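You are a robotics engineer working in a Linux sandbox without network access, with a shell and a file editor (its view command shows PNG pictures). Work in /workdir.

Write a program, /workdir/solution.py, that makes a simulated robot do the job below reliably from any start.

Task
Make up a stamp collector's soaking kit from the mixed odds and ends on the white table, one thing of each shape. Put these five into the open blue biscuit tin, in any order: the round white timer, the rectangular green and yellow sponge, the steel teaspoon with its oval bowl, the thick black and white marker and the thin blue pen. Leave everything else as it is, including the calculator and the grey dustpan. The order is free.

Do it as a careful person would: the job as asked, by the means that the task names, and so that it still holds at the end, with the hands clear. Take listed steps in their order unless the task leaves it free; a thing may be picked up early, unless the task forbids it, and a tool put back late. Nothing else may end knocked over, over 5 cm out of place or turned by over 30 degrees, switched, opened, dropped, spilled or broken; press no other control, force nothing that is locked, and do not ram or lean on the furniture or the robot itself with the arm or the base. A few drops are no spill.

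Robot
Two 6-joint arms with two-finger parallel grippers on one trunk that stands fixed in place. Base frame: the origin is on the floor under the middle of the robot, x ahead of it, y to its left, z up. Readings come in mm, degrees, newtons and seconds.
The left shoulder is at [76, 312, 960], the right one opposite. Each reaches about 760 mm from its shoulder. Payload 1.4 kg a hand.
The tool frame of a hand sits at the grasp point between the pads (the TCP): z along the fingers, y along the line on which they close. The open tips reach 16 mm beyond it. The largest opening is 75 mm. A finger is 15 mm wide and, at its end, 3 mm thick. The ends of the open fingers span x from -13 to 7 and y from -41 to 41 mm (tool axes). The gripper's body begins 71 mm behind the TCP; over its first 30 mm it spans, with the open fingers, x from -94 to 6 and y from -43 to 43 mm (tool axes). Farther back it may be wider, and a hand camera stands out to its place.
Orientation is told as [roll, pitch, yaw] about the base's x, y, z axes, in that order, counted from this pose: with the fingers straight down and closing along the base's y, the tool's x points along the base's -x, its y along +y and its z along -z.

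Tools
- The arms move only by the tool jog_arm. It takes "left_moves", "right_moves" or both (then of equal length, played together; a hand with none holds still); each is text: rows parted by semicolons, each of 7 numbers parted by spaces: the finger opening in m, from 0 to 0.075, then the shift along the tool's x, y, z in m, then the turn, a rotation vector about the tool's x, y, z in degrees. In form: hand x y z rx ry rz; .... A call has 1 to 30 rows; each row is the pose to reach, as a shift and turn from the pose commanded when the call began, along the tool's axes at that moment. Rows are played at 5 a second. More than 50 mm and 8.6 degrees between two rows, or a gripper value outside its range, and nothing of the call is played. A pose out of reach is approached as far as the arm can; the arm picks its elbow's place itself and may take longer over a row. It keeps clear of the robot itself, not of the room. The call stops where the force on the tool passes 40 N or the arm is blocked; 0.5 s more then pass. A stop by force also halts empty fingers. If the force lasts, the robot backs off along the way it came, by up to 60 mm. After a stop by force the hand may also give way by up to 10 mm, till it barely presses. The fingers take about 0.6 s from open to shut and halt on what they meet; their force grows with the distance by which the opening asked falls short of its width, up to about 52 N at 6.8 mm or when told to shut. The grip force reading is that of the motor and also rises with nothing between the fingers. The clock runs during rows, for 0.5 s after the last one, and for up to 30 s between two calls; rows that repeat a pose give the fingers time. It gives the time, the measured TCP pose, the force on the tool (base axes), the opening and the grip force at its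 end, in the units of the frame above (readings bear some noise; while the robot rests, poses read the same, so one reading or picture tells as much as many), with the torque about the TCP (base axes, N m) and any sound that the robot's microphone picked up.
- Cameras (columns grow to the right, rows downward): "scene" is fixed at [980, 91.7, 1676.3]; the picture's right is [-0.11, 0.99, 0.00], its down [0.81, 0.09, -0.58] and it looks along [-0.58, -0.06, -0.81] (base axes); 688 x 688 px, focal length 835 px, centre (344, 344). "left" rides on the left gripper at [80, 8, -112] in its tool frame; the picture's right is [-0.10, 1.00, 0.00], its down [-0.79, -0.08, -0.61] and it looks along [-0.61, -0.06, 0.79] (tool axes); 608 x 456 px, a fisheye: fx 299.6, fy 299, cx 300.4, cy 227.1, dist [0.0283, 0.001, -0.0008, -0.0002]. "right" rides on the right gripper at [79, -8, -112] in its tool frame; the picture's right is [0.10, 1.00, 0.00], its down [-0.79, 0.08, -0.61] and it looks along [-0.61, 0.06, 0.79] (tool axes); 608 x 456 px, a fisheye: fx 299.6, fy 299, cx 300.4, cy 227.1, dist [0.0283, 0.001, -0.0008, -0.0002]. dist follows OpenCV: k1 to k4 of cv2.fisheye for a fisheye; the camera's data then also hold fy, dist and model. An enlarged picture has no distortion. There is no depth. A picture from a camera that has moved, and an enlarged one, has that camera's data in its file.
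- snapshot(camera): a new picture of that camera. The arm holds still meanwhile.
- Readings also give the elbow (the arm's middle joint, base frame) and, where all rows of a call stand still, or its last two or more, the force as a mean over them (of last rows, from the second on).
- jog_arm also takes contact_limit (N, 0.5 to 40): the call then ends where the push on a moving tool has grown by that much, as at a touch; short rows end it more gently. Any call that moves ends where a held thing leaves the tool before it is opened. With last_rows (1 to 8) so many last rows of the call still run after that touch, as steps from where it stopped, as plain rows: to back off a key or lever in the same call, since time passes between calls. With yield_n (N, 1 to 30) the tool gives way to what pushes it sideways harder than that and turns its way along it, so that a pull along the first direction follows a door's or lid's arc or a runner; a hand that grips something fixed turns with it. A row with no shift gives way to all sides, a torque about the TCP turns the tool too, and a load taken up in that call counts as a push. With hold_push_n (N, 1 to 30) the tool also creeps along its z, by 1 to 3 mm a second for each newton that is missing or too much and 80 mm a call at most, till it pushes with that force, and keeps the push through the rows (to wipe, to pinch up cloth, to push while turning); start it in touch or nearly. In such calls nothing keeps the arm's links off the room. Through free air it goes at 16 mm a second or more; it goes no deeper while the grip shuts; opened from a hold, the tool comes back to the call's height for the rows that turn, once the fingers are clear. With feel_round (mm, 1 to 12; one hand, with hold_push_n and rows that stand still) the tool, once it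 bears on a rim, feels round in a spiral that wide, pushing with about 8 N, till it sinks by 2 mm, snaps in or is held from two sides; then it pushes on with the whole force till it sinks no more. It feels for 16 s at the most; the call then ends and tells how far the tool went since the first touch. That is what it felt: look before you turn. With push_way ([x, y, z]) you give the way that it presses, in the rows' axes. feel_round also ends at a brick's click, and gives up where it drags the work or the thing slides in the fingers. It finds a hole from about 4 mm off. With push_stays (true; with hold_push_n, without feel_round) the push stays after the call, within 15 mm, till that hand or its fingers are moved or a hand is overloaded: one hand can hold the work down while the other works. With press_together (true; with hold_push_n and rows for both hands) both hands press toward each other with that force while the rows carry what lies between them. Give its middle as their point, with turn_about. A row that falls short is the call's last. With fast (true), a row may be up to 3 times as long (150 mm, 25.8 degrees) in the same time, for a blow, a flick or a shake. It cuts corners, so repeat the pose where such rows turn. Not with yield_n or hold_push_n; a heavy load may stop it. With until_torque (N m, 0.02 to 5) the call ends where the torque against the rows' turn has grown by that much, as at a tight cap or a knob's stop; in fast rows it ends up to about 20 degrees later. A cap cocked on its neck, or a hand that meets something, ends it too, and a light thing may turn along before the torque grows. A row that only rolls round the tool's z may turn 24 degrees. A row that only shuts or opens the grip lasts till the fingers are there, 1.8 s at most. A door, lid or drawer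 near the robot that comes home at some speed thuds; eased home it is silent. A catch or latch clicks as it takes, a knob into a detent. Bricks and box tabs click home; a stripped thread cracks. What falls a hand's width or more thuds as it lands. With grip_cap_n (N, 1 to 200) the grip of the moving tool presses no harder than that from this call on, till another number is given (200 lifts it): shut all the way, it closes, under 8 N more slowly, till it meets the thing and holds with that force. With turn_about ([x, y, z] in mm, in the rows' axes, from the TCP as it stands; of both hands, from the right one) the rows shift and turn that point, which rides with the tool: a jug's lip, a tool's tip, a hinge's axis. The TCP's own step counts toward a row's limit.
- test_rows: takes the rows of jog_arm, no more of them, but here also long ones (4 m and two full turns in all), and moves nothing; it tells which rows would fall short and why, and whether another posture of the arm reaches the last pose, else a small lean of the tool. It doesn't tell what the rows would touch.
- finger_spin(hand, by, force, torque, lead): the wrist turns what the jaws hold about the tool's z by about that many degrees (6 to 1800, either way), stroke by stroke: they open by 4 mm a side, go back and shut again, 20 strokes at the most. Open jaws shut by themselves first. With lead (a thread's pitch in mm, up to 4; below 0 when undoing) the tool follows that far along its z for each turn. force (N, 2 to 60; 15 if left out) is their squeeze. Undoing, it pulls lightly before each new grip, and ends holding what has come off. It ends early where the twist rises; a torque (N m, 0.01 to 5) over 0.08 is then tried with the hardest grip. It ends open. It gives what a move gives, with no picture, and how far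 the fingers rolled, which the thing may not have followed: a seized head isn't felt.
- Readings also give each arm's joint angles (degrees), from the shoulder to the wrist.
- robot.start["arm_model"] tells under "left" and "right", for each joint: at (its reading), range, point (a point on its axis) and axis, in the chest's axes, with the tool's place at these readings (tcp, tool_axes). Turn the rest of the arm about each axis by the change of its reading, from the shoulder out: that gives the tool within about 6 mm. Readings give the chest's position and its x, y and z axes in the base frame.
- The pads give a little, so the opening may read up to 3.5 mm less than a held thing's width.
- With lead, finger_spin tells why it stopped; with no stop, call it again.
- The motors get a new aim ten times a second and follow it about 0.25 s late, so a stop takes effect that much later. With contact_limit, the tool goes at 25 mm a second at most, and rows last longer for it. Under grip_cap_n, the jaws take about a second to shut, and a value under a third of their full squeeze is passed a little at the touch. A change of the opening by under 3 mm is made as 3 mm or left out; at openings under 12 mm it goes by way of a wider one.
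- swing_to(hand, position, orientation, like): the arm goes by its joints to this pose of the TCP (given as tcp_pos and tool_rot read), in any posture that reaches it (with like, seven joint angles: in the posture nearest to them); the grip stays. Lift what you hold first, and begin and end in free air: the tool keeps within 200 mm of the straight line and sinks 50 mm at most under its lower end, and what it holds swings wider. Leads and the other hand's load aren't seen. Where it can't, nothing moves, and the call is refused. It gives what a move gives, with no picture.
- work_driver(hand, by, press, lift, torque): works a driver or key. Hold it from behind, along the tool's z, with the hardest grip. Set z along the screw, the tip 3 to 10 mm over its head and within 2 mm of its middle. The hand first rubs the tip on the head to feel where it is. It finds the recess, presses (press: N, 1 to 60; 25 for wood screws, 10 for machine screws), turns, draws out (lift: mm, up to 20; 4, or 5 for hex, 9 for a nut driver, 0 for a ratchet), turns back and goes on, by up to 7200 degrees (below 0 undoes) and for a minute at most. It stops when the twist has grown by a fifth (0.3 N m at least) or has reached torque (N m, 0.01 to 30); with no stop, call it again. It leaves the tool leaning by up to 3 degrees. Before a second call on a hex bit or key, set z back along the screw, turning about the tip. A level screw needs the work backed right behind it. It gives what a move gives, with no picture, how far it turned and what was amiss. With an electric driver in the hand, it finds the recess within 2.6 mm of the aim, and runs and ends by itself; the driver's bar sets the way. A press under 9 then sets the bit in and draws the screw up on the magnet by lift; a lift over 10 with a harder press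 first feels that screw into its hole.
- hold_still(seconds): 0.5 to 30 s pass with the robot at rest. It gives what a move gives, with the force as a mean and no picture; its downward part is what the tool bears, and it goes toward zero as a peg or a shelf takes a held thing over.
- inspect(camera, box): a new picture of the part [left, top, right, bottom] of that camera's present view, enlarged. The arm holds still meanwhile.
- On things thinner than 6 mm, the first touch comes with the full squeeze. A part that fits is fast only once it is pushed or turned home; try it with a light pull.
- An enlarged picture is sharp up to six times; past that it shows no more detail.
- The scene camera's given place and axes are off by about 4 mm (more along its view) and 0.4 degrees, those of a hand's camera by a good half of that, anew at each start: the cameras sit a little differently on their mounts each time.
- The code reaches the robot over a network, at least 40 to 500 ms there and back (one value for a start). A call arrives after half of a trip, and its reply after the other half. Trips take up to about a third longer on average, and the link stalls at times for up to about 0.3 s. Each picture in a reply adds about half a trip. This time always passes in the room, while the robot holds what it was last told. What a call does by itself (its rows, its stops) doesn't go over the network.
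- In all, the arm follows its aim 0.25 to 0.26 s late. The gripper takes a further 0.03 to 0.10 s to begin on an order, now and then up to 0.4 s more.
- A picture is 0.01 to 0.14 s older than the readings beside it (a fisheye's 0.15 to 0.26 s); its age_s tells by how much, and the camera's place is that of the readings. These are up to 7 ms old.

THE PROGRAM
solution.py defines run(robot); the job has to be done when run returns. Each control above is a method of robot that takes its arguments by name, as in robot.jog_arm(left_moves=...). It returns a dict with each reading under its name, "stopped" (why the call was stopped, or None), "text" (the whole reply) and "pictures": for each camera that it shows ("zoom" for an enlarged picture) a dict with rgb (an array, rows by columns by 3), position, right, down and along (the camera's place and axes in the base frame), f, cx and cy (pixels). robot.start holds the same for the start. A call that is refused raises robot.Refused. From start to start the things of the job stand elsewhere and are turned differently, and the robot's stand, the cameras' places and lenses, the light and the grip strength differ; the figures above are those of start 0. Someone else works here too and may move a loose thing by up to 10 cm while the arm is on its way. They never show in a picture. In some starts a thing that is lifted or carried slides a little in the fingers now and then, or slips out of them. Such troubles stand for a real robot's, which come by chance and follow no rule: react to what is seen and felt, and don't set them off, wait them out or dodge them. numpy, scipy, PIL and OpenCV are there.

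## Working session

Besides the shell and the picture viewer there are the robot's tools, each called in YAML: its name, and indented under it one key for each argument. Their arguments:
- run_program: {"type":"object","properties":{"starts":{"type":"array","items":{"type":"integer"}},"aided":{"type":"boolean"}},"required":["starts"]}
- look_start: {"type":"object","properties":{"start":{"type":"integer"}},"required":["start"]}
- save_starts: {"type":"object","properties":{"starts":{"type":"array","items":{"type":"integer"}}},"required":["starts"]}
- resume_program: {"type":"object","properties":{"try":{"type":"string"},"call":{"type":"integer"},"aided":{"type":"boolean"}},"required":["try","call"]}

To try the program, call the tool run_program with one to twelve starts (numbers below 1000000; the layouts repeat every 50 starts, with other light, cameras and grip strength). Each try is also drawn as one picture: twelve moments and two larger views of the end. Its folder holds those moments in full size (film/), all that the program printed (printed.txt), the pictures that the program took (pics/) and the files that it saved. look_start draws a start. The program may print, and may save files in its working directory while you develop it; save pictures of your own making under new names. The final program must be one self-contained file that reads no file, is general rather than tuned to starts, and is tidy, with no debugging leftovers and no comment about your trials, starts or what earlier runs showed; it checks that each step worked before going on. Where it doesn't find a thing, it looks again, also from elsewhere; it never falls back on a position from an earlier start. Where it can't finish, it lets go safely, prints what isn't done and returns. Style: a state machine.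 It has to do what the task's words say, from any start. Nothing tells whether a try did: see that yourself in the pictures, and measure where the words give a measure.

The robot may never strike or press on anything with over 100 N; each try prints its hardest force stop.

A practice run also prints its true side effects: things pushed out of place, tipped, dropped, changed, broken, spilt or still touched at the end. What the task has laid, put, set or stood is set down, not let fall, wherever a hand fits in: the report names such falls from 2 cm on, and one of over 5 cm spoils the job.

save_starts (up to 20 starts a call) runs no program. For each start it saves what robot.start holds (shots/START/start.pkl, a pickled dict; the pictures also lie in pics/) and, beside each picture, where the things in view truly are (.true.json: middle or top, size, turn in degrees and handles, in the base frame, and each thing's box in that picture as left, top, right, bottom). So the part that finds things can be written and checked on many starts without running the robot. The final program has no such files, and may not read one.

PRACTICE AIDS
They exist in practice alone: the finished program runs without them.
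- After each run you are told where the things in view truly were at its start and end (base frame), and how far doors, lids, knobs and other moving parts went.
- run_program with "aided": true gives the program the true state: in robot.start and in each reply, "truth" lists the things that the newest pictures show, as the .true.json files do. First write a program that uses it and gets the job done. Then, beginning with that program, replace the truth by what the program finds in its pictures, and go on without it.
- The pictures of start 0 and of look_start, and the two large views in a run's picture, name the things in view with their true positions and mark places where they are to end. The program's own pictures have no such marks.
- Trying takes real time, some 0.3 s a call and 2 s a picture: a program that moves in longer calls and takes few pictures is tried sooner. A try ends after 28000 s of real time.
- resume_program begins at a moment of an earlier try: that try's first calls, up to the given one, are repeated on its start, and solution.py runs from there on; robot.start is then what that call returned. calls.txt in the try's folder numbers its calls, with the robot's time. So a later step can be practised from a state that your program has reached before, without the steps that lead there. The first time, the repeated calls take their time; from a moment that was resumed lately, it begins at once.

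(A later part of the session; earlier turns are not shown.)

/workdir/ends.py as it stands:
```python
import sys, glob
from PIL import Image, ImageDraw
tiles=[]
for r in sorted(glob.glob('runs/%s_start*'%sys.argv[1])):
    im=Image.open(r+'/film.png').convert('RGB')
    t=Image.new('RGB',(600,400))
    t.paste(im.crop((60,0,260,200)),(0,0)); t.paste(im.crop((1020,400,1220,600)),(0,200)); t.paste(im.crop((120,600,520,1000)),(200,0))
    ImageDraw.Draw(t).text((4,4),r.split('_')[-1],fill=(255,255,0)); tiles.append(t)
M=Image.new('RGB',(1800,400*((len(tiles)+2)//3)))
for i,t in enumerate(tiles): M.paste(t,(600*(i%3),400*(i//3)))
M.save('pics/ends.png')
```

View /workdir/pics/ends.png

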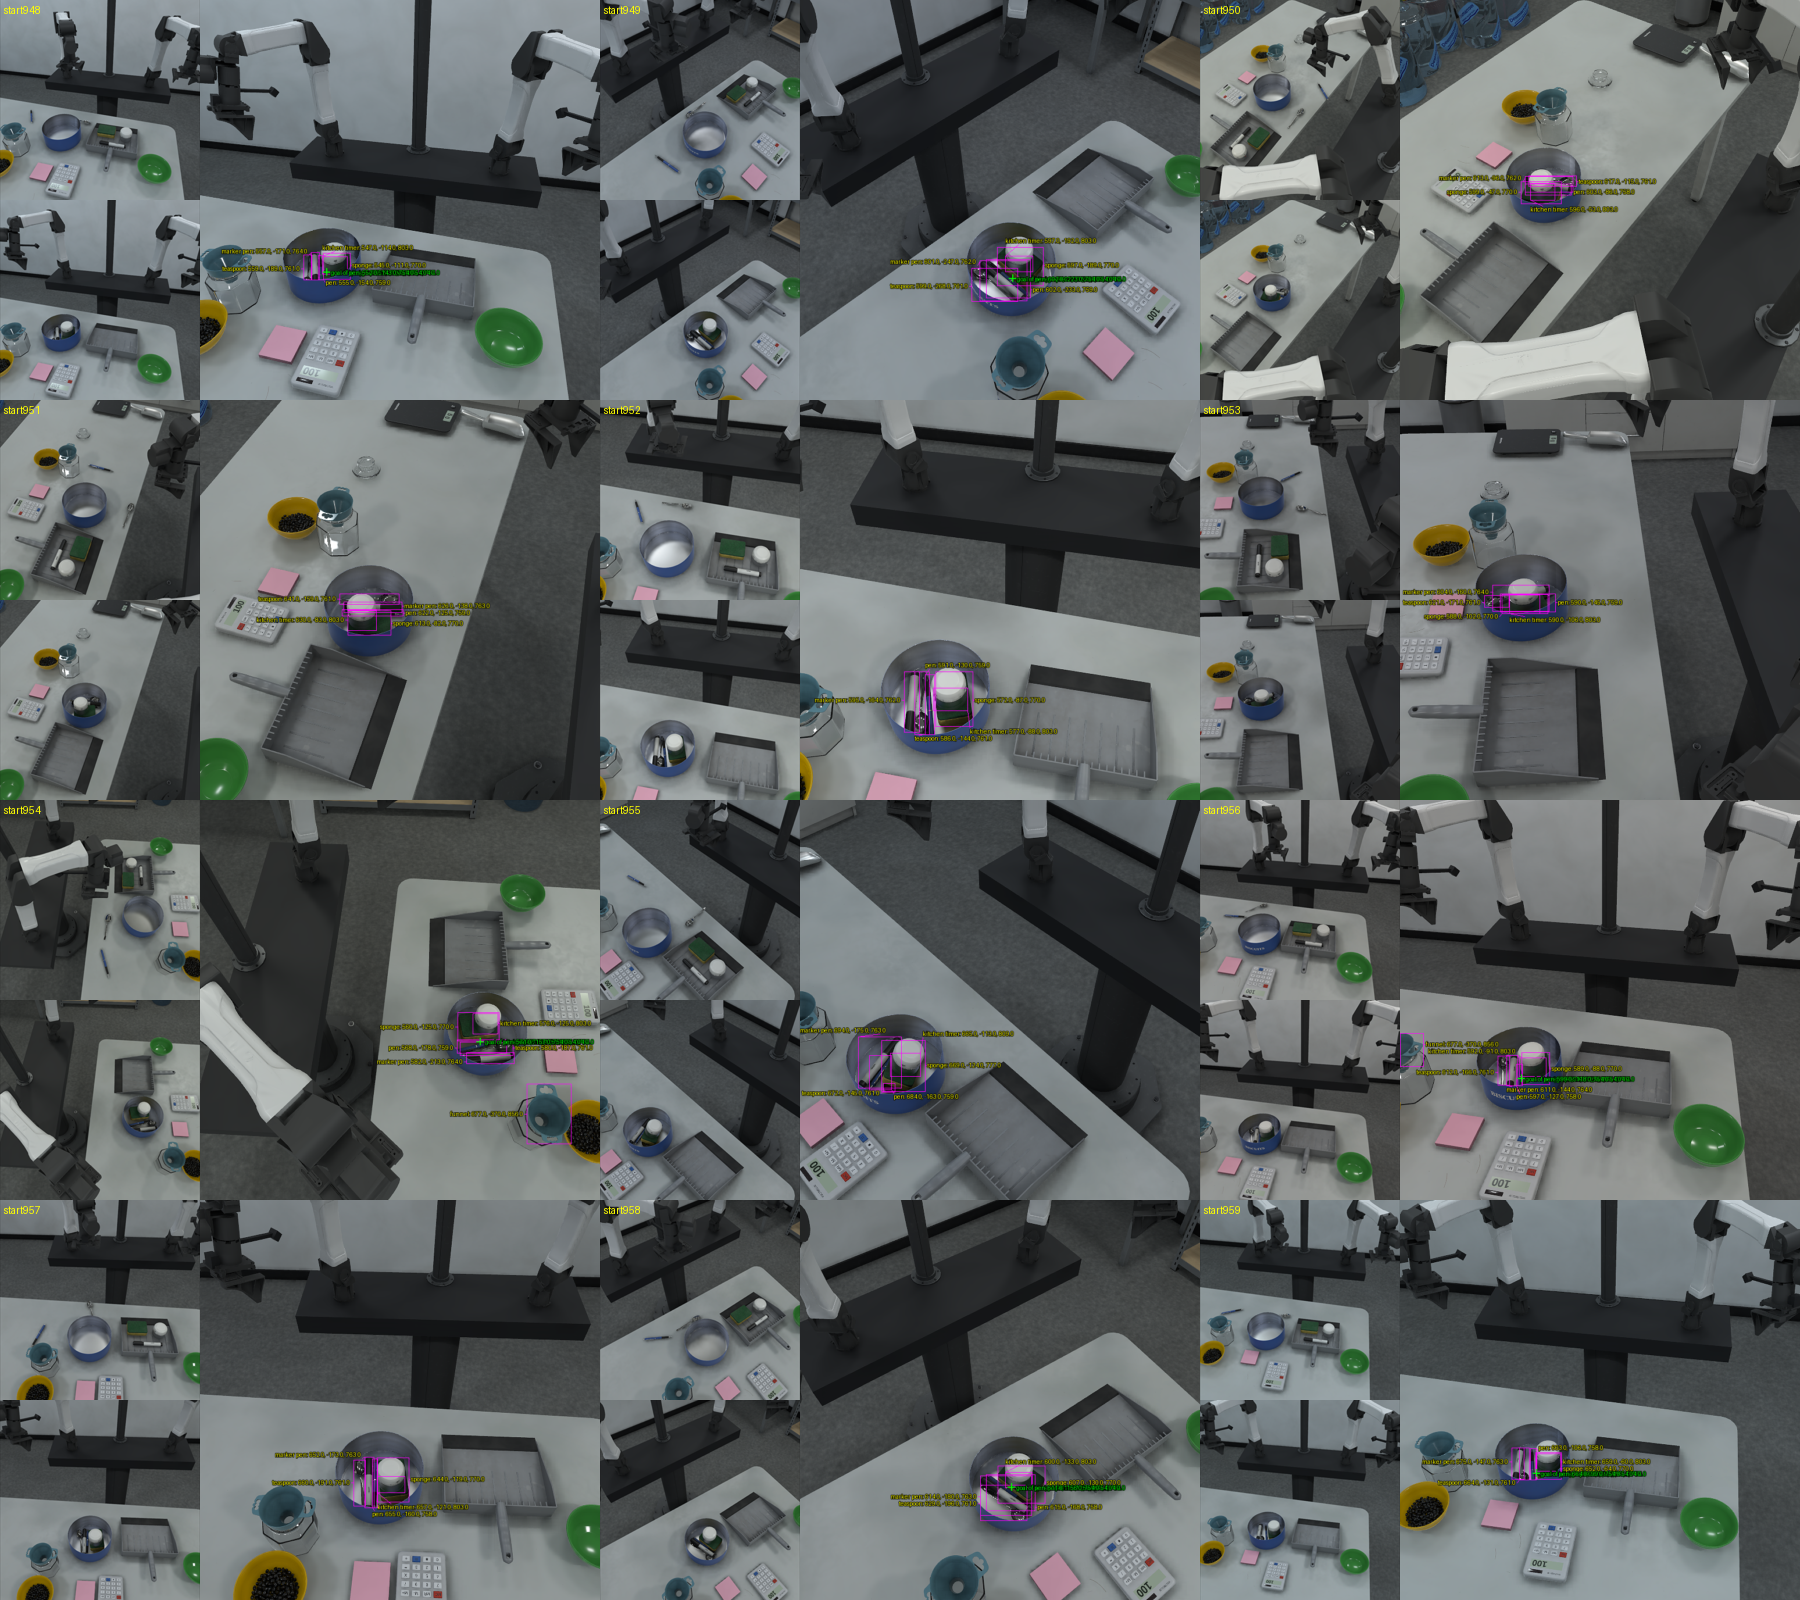

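run_program:
  starts: [960,961,962,963,964,965,966]

```text
start 960: the program ran to its end; ended at 549 s after 376 calls; force stops 0; side effects: none; picture: runs/073_start960/film.png
truly, at the start (base frame, mm): kitchen timer middle [557.0, 180.0, 771.0], turned -90.0 degrees; biscuit tin top [617.0, -150.0, 754.0], turned -90.0 degrees; sponge middle [540.0, 75.0, 770.0]; marker pen middle [617.0, 120.0, 763.0], turned -90.0 degrees; teaspoon middle [381.0, -2.0, 757.0], turned -81.0 degrees; pen middle [431.0, -258.0, 755.0], turned -170.0 degrees; biscuit tin middle [617.0, -150.0, 792.0], turned -90.0 degrees
truly, at the end (base frame, mm): kitchen timer middle [616.0, -123.0, 803.0], turned -83.0 degrees; biscuit tin top [617.0, -148.0, 754.0], turned -90.0 degrees; sponge middle [609.0, -124.0, 770.0]; marker pen middle [631.0, -178.0, 764.0], turned 12.0 degrees; teaspoon middle [630.0, -204.0, 761.0], turned -168.0 degrees; pen middle [620.0, -161.0, 758.0], turned -169.0 degrees; funnel middle [677.0, -370.0, 856.0], turned -90.0 degrees
truly, parts that move: dial turns from 0 (shut) to 355 (open) degrees: 0 at the start, 0 to 0 on the way, 0 at the end
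aim, marker: it isn't seen as it was from above
All five things are in the tin.

start 961: the program ran to its end; ended at 337 s after 233 calls; force stops 0; side effects: none; picture: runs/073_start961/film.png
truly, at the start (base frame, mm): kitchen timer middle [500.0, 180.0, 771.0], turned -90.0 degrees; biscuit tin top [529.0, -249.0, 754.0], turned 110.0 degrees; sponge middle [483.0, 75.0, 770.0]; marker pen middle [560.0, 120.0, 763.0], turned -90.0 degrees; teaspoon middle [449.0, -42.0, 757.0], turned 178.0 degrees; pen middle [460.0, -451.0, 755.0], turned -176.0 degrees; biscuit tin middle [529.0, -249.0, 792.0], turned 110.0 degrees; dial middle [500.0, 180.0, 802.0], turned to 0.0 degrees (shut 0.0, open 355.0)
truly, at the end (base frame, mm): kitchen timer middle [535.0, -215.0, 803.0], turned -110.0 degrees; biscuit tin top [529.0, -251.0, 754.0], turned 110.0 degrees; sponge middle [526.0, -220.0, 770.0]; marker pen middle [533.0, -305.0, 764.0], turned -174.0 degrees; teaspoon middle [528.0, -284.0, 761.0], turned -179.0 degrees; pen middle [531.0, -266.0, 759.0], turned -177.0 degrees; dial middle [535.0, -215.0, 833.0], turned to 0.0 degrees (shut 0.0, open 355.0); biscuit tin middle [529.0, -251.0, 792.0], turned 110.0 degrees
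truly, parts that move: dial turns from 0 (shut) to 355 (open) degrees: 0 at the start, 0 to 0 on the way, 0 at the end
All five things are in the tin.

start 962: the program ran to its end; ended at 409 s after 342 calls; force stops 0; side effects: none; picture: runs/073_start962/film.png
truly, at the start (base frame, mm): kitchen timer middle [540.0, 185.0, 771.0], turned -90.0 degrees; biscuit tin top [528.0, -123.0, 754.0], turned -4.0 degrees; sponge middle [523.0, 80.0, 770.0]; marker pen middle [600.0, 125.0, 763.0], turned -90.0 degrees; teaspoon middle [389.0, -222.0, 757.0], turned -85.0 degrees; pen middle [454.0, -351.0, 755.0], turned -72.0 degrees; biscuit tin middle [528.0, -123.0, 792.0], turned -4.0 degrees; dial middle [540.0, 185.0, 802.0], turned to 0.0 degrees (shut 0.0, open 355.0)
truly, at the end (base frame, mm): kitchen timer middle [521.0, -94.0, 803.0], turned -109.0 degrees; biscuit tin top [531.0, -124.0, 754.0], turned -4.0 degrees; sponge middle [520.0, -92.0, 770.0]; marker pen middle [540.0, -154.0, 766.0], turned -166.0 degrees; teaspoon middle [548.0, -169.0, 761.0], turned -161.0 degrees; pen middle [531.0, -143.0, 758.0], turned 21.0 degrees
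truly, parts that move: dial turns from 0 (shut) to 355 (open) degrees: 0 at the start, 0 to 0 on the way, 0 at the end
approach, sponge: not where it was
All five things are in the tin.

start 963: the program ran to its end; ended at 465 s after 370 calls; force stops 0; side effects: none; picture: runs/073_start963/film.png
truly, at the start (base frame, mm): kitchen timer middle [577.0, 180.0, 771.0], turned -90.0 degrees; biscuit tin top [667.0, -131.0, 754.0], turned -2.0 degrees; sponge middle [560.0, 75.0, 770.0]; marker pen middle [637.0, 120.0, 763.0], turned -90.0 degrees; teaspoon middle [417.0, -210.0, 757.0], turned -151.0 degrees; pen middle [539.0, -447.0, 755.0], turned 118.0 degrees; dial middle [577.0, 180.0, 802.0], turned to 0.0 degrees (shut 0.0, open 355.0); dustpan middle [655.0, 120.0, 782.0], turned 180.0 degrees
truly, at the end (base frame, mm): kitchen timer middle [657.0, -97.0, 803.0], turned -89.0 degrees; sponge middle [653.0, -95.0, 770.0]; marker pen middle [671.0, -147.0, 763.0], turned 11.0 degrees; teaspoon middle [678.0, -170.0, 761.0], turned -165.0 degrees; pen middle [660.0, -132.0, 758.0], turned -169.0 degrees
truly, parts that move: dial turns from 0 (shut) to 355 (open) degrees: 0 at the start, 0 to 0.1 on the way, 0.1 at the end
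All five things are in the tin.

start 964: the program ran to its end; ended at 525 s after 394 calls; force stops 0; side effects: none; picture: runs/073_start964/film.png
truly, at the start (base frame, mm): kitchen timer middle [590.0, 187.0, 771.0], turned -90.0 degrees; biscuit tin top [645.0, -122.0, 754.0], turned -172.0 degrees; sponge middle [573.0, 82.0, 770.0]; marker pen middle [650.0, 127.0, 763.0], turned -90.0 degrees; teaspoon middle [466.0, -265.0, 757.0], turned -87.0 degrees; pen middle [601.0, -404.0, 755.0], turned -29.0 degrees; dial middle [590.0, 187.0, 802.0], turned to 0.0 degrees (shut 0.0, open 355.0); biscuit tin middle [645.0, -122.0, 792.0], turned -172.0 degrees
truly, at the end (base frame, mm): kitchen timer middle [635.0, -101.0, 803.0], turned -105.0 degrees; biscuit tin top [648.0, -121.0, 754.0], turned -171.0 degrees; sponge middle [638.0, -97.0, 770.0]; marker pen middle [649.0, -150.0, 763.0], turned -172.0 degrees; teaspoon middle [659.0, -167.0, 761.0], turned -163.0 degrees; pen middle [649.0, -138.0, 758.0], turned 7.0 degrees
truly, parts that move: dial turns from 0 (shut) to 355 (open) degrees: 0 at the start, 0 to 0 on the way, 0 at the end
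aim, teaspoon: it isn't seen as it was from above
All five things are in the tin.

start 965: the program ran to its end; ended at 362 s after 291 calls; force stops 0; side effects: none; picture: runs/073_start965/film.png
truly, at the start (base frame, mm): kitchen timer middle [512.0, 180.0, 771.0], turned -90.0 degrees; biscuit tin top [591.0, -186.0, 754.0], turned -84.0 degrees; sponge middle [495.0, 75.0, 770.0]; marker pen middle [572.0, 120.0, 763.0], turned -90.0 degrees; teaspoon middle [387.0, -96.0, 757.0], turned -96.0 degrees; pen middle [450.0, -460.0, 755.0], turned -35.0 degrees; biscuit tin middle [591.0, -186.0, 792.0], turned -84.0 degrees; dial middle [512.0, 180.0, 802.0], turned to 0.0 degrees (shut 0.0, open 355.0)
truly, at the end (base frame, mm): kitchen timer middle [596.0, -154.0, 803.0], turned -112.0 degrees; biscuit tin top [593.0, -186.0, 754.0], turned -83.0 degrees; sponge middle [586.0, -157.0, 770.0]; marker pen middle [601.0, -217.0, 764.0], turned 6.0 degrees; teaspoon middle [600.0, -236.0, 761.0], turned -168.0 degrees; pen middle [596.0, -203.0, 758.0], turned 4.0 degrees
truly, parts that move: dial turns from 0 (shut) to 355 (open) degrees: 0 at the start, 0 to 0 on the way, 0 at the end
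All five things are in the tin.

start 966: the program ran to its end; ended at 414 s after 290 calls; force stops 0; side effects: none; picture: runs/073_start966/film.png
truly, at the start (base frame, mm): kitchen timer middle [523.0, 180.0, 771.0], turned -90.0 degrees; biscuit tin top [577.0, -142.0, 754.0], turned 96.0 degrees; sponge middle [506.0, 75.0, 770.0]; marker pen middle [583.0, 120.0, 763.0], turned -90.0 degrees; teaspoon middle [368.0, -42.0, 757.0], turned 110.0 degrees; pen middle [543.0, -352.0, 755.0], turned -134.0 degrees; biscuit tin middle [577.0, -142.0, 792.0], turned 96.0 degrees; dial middle [523.0, 180.0, 802.0], turned to 0.0 degrees (shut 0.0, open 355.0)
truly, at the end (base frame, mm): kitchen timer middle [584.0, -104.0, 803.0], turned -106.0 degrees; biscuit tin top [578.0, -144.0, 754.0], turned 96.0 degrees; sponge middle [574.0, -106.0, 770.0]; marker pen middle [586.0, -165.0, 765.0], turned 1.0 degrees; teaspoon middle [583.0, -183.0, 761.0], turned -9.0 degrees; pen middle [582.0, -152.0, 760.0], turned -176.0 degrees; funnel middle [677.0, -370.0, 856.0], turned -90.0 degrees
truly, parts that move: dial turns from 0 (shut) to 355 (open) degrees: 0 at the start, 0 to 0 on the way, 0 at the end
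All five things are in the tin.
```

run_program:
  starts: [967,968,969,970,971,972,973]

```text
start 967: the program ran to its end; ended at 511 s after 365 calls; force stops 0; side effects: none; picture: runs/074_start967/film.png
truly, at the start (base frame, mm): kitchen timer middle [546.0, 230.0, 771.0], turned -90.0 degrees; biscuit tin top [606.0, -100.0, 754.0], turned -90.0 degrees; sponge middle [529.0, 125.0, 770.0]; marker pen middle [606.0, 170.0, 763.0], turned -90.0 degrees; teaspoon middle [410.0, -189.0, 757.0], turned -141.0 degrees; pen middle [512.0, -358.0, 755.0], turned 83.0 degrees; biscuit tin middle [606.0, -100.0, 792.0], turned -90.0 degrees; dial middle [546.0, 230.0, 802.0], turned to 0.0 degrees (shut 0.0, open 355.0); funnel middle [677.0, -320.0, 856.0], turned -90.0 degrees
truly, at the end (base frame, mm): kitchen timer middle [601.0, -72.0, 803.0], turned -85.0 degrees; sponge middle [596.0, -73.0, 770.0]; marker pen middle [618.0, -127.0, 764.0], turned 11.0 degrees; teaspoon middle [620.0, -145.0, 761.0], turned -163.0 degrees; pen middle [607.0, -109.0, 759.0], turned -162.0 degrees
truly, parts that move: dial turns from 0 (shut) to 355 (open) degrees: 0 at the start, 0 to 0 on the way, 0 at the end
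All five things are in the tin.

start 968: the program ran to its end; ended at 337 s after 228 calls; force stops 0; side effects: none; picture: runs/074_start968/film.png
truly, at the start (base frame, mm): kitchen timer middle [454.0, 180.0, 771.0], turned -90.0 degrees; biscuit tin top [543.0, -147.0, 754.0], turned 89.0 degrees; sponge middle [437.0, 75.0, 770.0]; marker pen middle [514.0, 120.0, 763.0], turned -90.0 degrees; teaspoon middle [358.0, -85.0, 757.0], turned -64.0 degrees; pen middle [326.0, -400.0, 755.0], turned -91.0 degrees; dial middle [454.0, 180.0, 802.0], turned to 0.0 degrees (shut 0.0, open 355.0); biscuit tin middle [543.0, -147.0, 792.0], turned 89.0 degrees; dustpan middle [532.0, 120.0, 782.0], turned 180.0 degrees; bowl middle [639.0, 315.0, 779.0], turned -90.0 degrees
truly, at the end (base frame, mm): kitchen timer middle [544.0, -118.0, 803.0], turned -123.0 degrees; biscuit tin top [544.0, -146.0, 754.0], turned 88.0 degrees; sponge middle [538.0, -121.0, 770.0]; marker pen middle [551.0, -172.0, 764.0], turned -168.0 degrees; teaspoon middle [556.0, -193.0, 761.0], turned -161.0 degrees; pen middle [550.0, -160.0, 758.0], turned 12.0 degrees; dustpan middle [532.0, 120.0, 782.0], turned 180.0 degrees; bowl middle [639.0, 315.0, 779.0], turned -90.0 degrees; funnel middle [677.0, -370.0, 856.0], turned -90.0 degrees
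truly, parts that move: dial turns from 0 (shut) to 355 (open) degrees: 0 at the start, 0 to 0 on the way, 0 at the end
All five things are in the tin.

start 969: the program ran to its end; ended at 449 s after 372 calls; force stops 0; side effects: none; picture: runs/074_start969/film.png
truly, at the start (base frame, mm): kitchen timer middle [610.0, 180.0, 771.0], turned -90.0 degrees; biscuit tin top [638.0, -125.0, 754.0], turned 1.0 degrees; sponge middle [593.0, 75.0, 770.0]; marker pen middle [670.0, 120.0, 763.0], turned -90.0 degrees; teaspoon middle [419.0, -231.0, 757.0], turned -163.0 degrees; pen middle [543.0, -390.0, 755.0], turned 78.0 degrees; biscuit tin middle [638.0, -125.0, 792.0], turned 1.0 degrees
truly, at the end (base frame, mm): kitchen timer middle [638.0, -95.0, 803.0], turned -81.0 degrees; biscuit tin top [638.0, -124.0, 754.0], turned 1.0 degrees; sponge middle [629.0, -94.0, 770.0]; marker pen middle [650.0, -150.0, 764.0], turned 8.0 degrees; teaspoon middle [651.0, -168.0, 761.0], turned -165.0 degrees; pen middle [646.0, -137.0, 758.0], turned 6.0 degrees
truly, parts that move: dial turns from 0 (shut) to 355 (open) degrees: 0 at the start, 0 to 0 on the way, 0 at the end
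All five things are in the tin.

start 970: the program ran to its end; ended at 466 s after 351 calls; force stops 0; side effects: sponge was let fall 2 cm into its place; picture: runs/074_start970/film.png
truly, at the start (base frame, mm): kitchen timer middle [618.0, 230.0, 771.0], turned -90.0 degrees; biscuit tin top [705.0, -91.0, 754.0], turned -96.0 degrees; sponge middle [601.0, 125.0, 770.0]; marker pen middle [678.0, 170.0, 763.0], turned -90.0 degrees; teaspoon middle [469.0, -99.0, 757.0], turned -59.0 degrees; pen middle [520.0, -268.0, 755.0], turned 13.0 degrees
truly, at the end (base frame, mm): kitchen timer middle [678.0, -76.0, 803.0], turned -125.0 degrees; biscuit tin top [705.0, -92.0, 754.0], turned -96.0 degrees; sponge middle [695.0, -63.0, 770.0]; marker pen middle [717.0, -137.0, 764.0], turned -171.0 degrees; teaspoon middle [710.0, -119.0, 761.0], turned 18.0 degrees; pen middle [719.0, -98.0, 759.0], turned 19.0 degrees
truly, parts that move: dial turns from 0 (shut) to 355 (open) degrees: 0 at the start, 0 to 0 on the way, 0 at the end
All five things are in the tin.

start 971: the program ran to its end; ended at 274 s after 238 calls; force stops 0; side effects: none; picture: runs/074_start971/film.png
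truly, at the start (base frame, mm): kitchen timer middle [490.0, 183.0, 771.0], turned -90.0 degrees; biscuit tin top [550.0, -147.0, 754.0], turned -90.0 degrees; sponge middle [473.0, 78.0, 770.0]; marker pen middle [550.0, 123.0, 763.0], turned -90.0 degrees; teaspoon middle [393.0, -175.0, 757.0], turned -94.0 degrees; pen middle [483.0, -390.0, 755.0], turned 119.0 degrees; biscuit tin middle [550.0, -147.0, 792.0], turned -90.0 degrees; dial middle [490.0, 183.0, 802.0], turned to 0.0 degrees (shut 0.0, open 355.0)
truly, at the end (base frame, mm): kitchen timer middle [549.0, -111.0, 803.0], turned -97.0 degrees; biscuit tin top [554.0, -151.0, 754.0], turned -90.0 degrees; sponge middle [543.0, -114.0, 770.0]; marker pen middle [577.0, -202.0, 764.0], turned -155.0 degrees; teaspoon middle [565.0, -187.0, 761.0], turned -163.0 degrees; pen middle [555.0, -163.0, 758.0], turned -162.0 degrees
truly, parts that move: dial turns from 0 (shut) to 355 (open) degrees: 0 at the start, 0 to 0 on the way, 0 at the end
All five things are in the tin.

start 972: the program ran to its end; ended at 479 s after 389 calls; force stops 0; side effects: none; picture: runs/074_start972/film.png
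truly, at the start (base frame, mm): kitchen timer middle [540.0, 190.0, 771.0], turned -90.0 degrees; biscuit tin top [582.0, -130.0, 754.0], turned -101.0 degrees; sponge middle [523.0, 85.0, 770.0]; marker pen middle [600.0, 130.0, 763.0], turned -90.0 degrees; teaspoon middle [396.0, -155.0, 757.0], turned -55.0 degrees; pen middle [541.0, -364.0, 755.0], turned -68.0 degrees; biscuit tin middle [582.0, -130.0, 792.0], turned -101.0 degrees; dial middle [540.0, 190.0, 802.0], turned to 0.0 degrees (shut 0.0, open 355.0)
truly, at the end (base frame, mm): kitchen timer middle [575.0, -99.0, 804.0], turned -114.0 degrees; sponge middle [575.0, -96.0, 772.0]; marker pen middle [589.0, -166.0, 767.0], turned -158.0 degrees; teaspoon middle [573.0, -150.0, 762.0], turned 35.0 degrees; pen middle [591.0, -180.0, 758.0], turned 18.0 degrees
truly, parts that move: dial turns from 0 (shut) to 355 (open) degrees: 0 at the start, 0 to 0 on the way, 0 at the end
All five things are in the tin.

start 973: the program ran to its end; ended at 512 s after 378 calls; force stops 0; side effects: none; picture: runs/074_start973/film.png
truly, at the start (base frame, mm): kitchen timer middle [590.0, 154.0, 771.0], turned -90.0 degrees; biscuit tin top [644.0, -164.0, 754.0], turned 12.0 degrees; sponge middle [573.0, 49.0, 770.0]; marker pen middle [650.0, 94.0, 763.0], turned -90.0 degrees; teaspoon middle [452.0, -242.0, 757.0], turned 96.0 degrees; pen middle [454.0, -459.0, 755.0], turned -23.0 degrees; dial middle [590.0, 154.0, 802.0], turned to 0.0 degrees (shut 0.0, open 355.0); biscuit tin middle [644.0, -164.0, 792.0], turned 12.0 degrees
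truly, at the end (base frame, mm): kitchen timer middle [638.0, -125.0, 803.0], turned -54.0 degrees; biscuit tin top [645.0, -156.0, 754.0], turned 13.0 degrees; sponge middle [635.0, -124.0, 770.0]; marker pen middle [648.0, -184.0, 764.0], turned -158.0 degrees; teaspoon middle [662.0, -199.0, 761.0], turned 16.0 degrees; pen middle [642.0, -168.0, 758.0], turned 21.0 degrees
truly, parts that move: dial turns from 0 (shut) to 355 (open) degrees: 0 at the start, 0 to 0 on the way, 0 at the end
All five things are in the tin.
```

```bash
cd /workdir && python3 ends.py 073 && cp pics/ends.png pics/ends_a.png && python3 ends.py 074 && cp pics/ends.png pics/ends_b.png; cmp solution.py final_070.py && cmp solution.py runs/074_start973/solution.py && echo "solution is the validated build"; grep -n "open(\|imwrite\|pickle\|truth\|^import\|^from" solution.py; echo; for d in runs/07[0-4]_start*; do grep -v "^All five" $d/printed.txt | cut -c1-70 | sed "s|^|${d#runs/}: |"; done; head -20 solution.py
```

```text
solution is the validated build
5:from collections import Counter, namedtuple
6:from copy import copy
7:from dataclasses import dataclass, replace
8:from enum import Enum, auto
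10:import cv2
11:import numpy as np
12:from scipy.spatial.transform import Rotation

071_start936: carry, timer: the left arm was stopped: stopped in row 9 (left hand): 
071_start936: search, timer: not found
071_start936: search, timer: not found
071_start936: search, timer: not found
071_start936: Not in the tin: timer
071_start937: approach, teaspoon: not where it was
071_start940: carry, sponge: the hand doesn't settle over its place
071_start940: lift, timer: the right arm was stopped: stopped in row 4 (right hand):
072_start949: lift, teaspoon: the right arm was stopped: stopped in row 4 (right han
072_start949: lift, timer: the right arm was stopped: stopped in row 5 (right hand):
072_start951: approach, teaspoon: not where it was
072_start952: lift, pen: the right arm was stopped: stopped in row 1 (right hand): t
072_start953: approach, teaspoon: not where it was
072_start955: lift, teaspoon: the right arm was stopped: stopped in row 4 (right han
072_start959: lift, teaspoon: the right arm was stopped: stopped in row 6 (right han
072_start959: grip, teaspoon: the hand met something 12 mm early
073_start960: aim, marker: it isn't seen as it was from above
073_start962: approach, sponge: not where it was
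073_start964: aim, teaspoon: it isn't seen as it was from above
"""Puts the timer, sponge, teaspoon, marker and pen into the biscuit tin.

Lengths are in mm and angles in degrees, unless a name says otherwise. A pose is a 4 x 4 matrix.
"""
from collections import Counter, namedtuple
from copy import copy
from dataclasses import dataclass, replace
from enum import Enum, auto

import cv2
import numpy as np
from scipy.spatial.transform import Rotation

TABLE = 750.0
UP = np.array([0.0, 0.0, 1.0])
FINGERS_DOWN = np.diag([-1.0, 1.0, -1.0])
WORK_AREA = np.array([[230.0, -570.0], [820.0, 440.0]])


# ---------------------------------------------------------------- geometry
```

View /workdir/pics/ends_a.png

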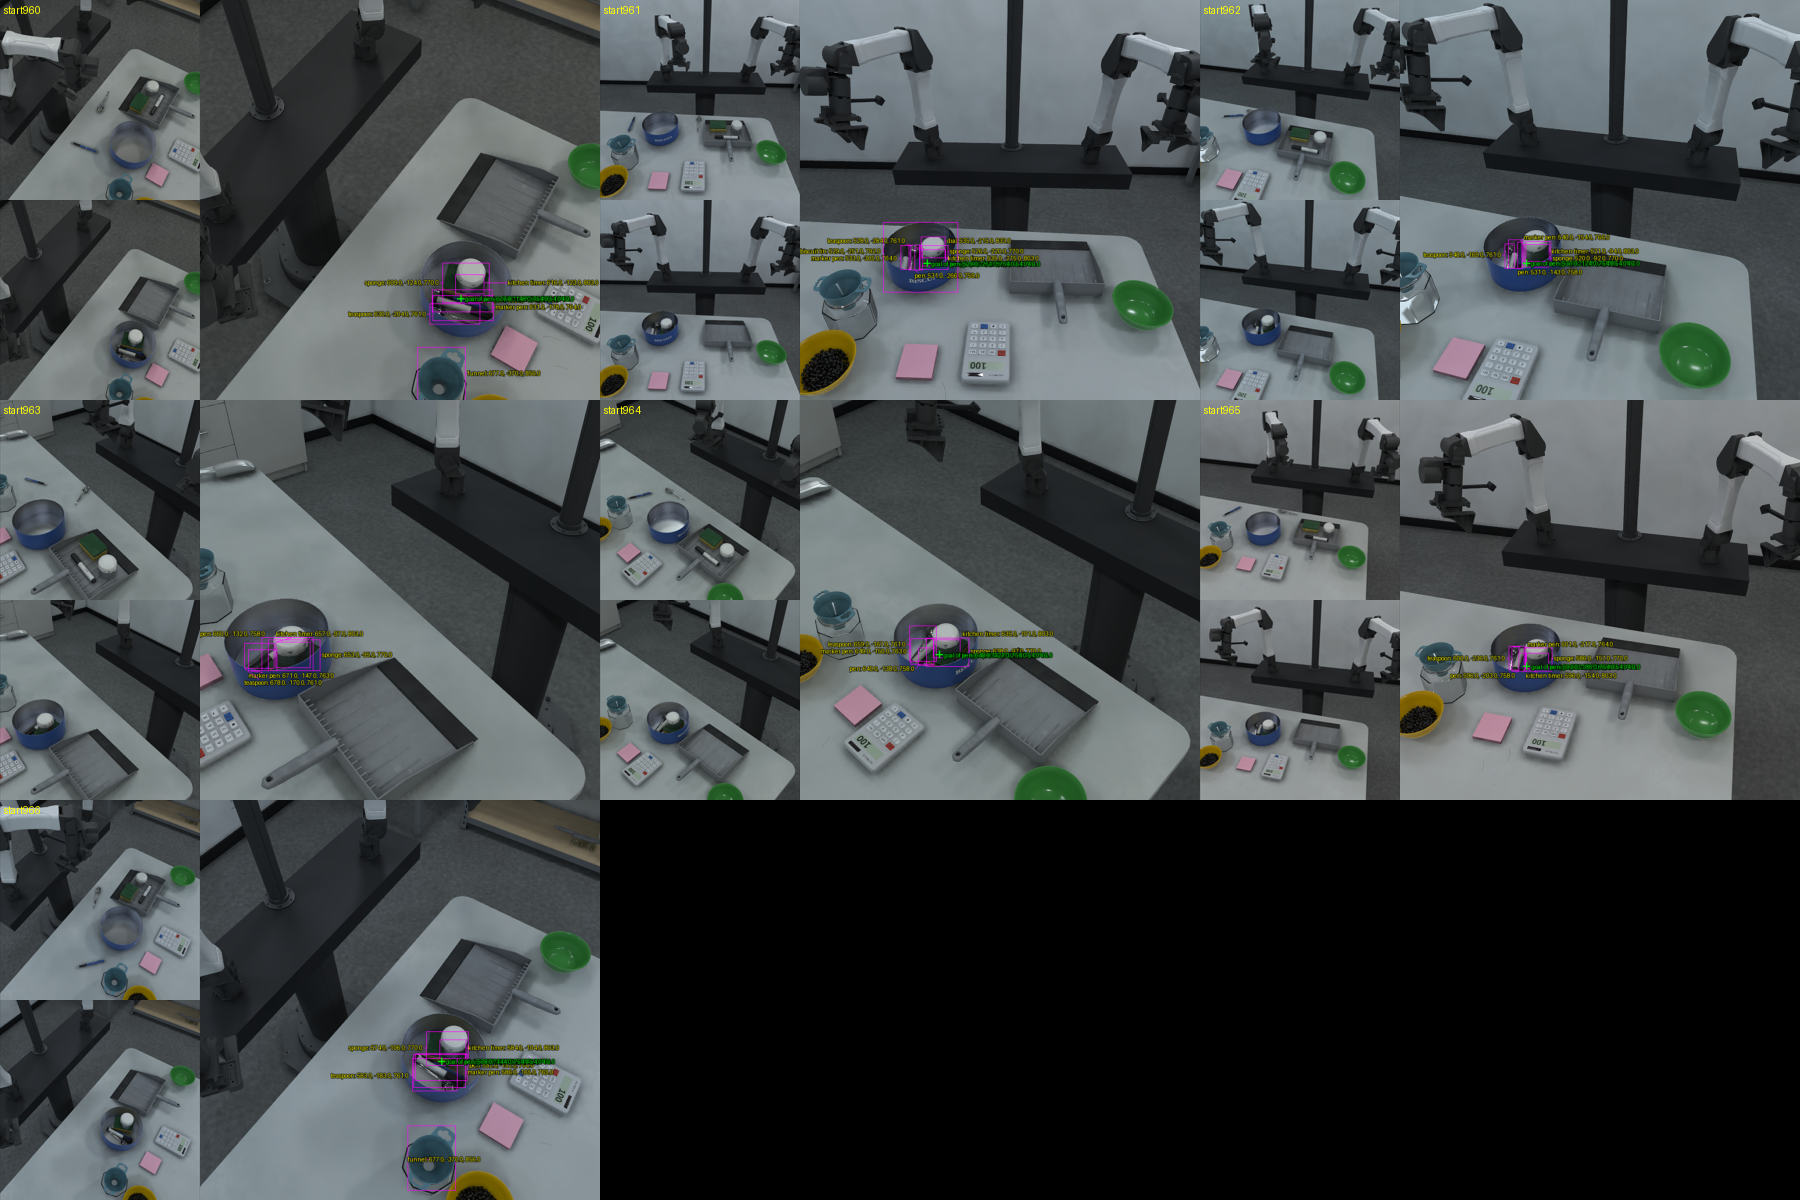

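View /workdir/pics/ends_b.png

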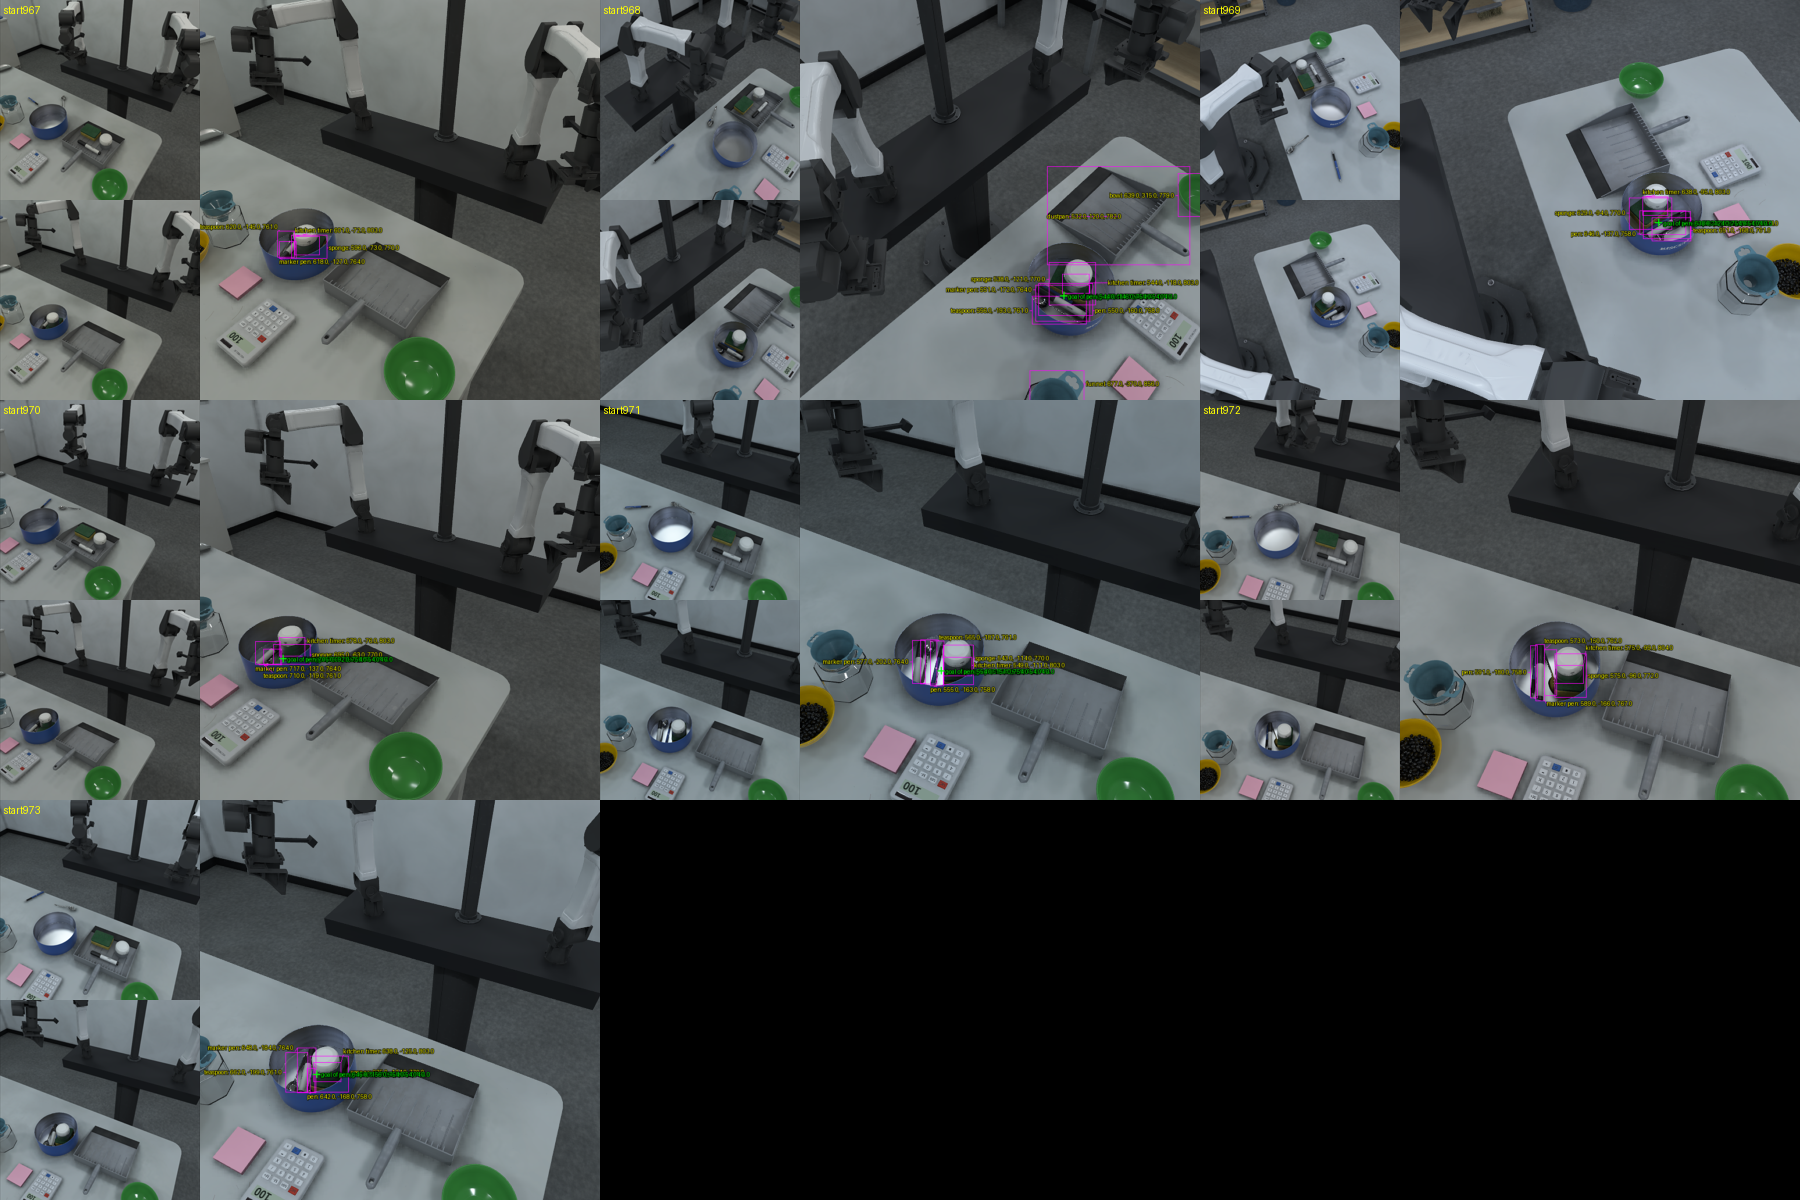

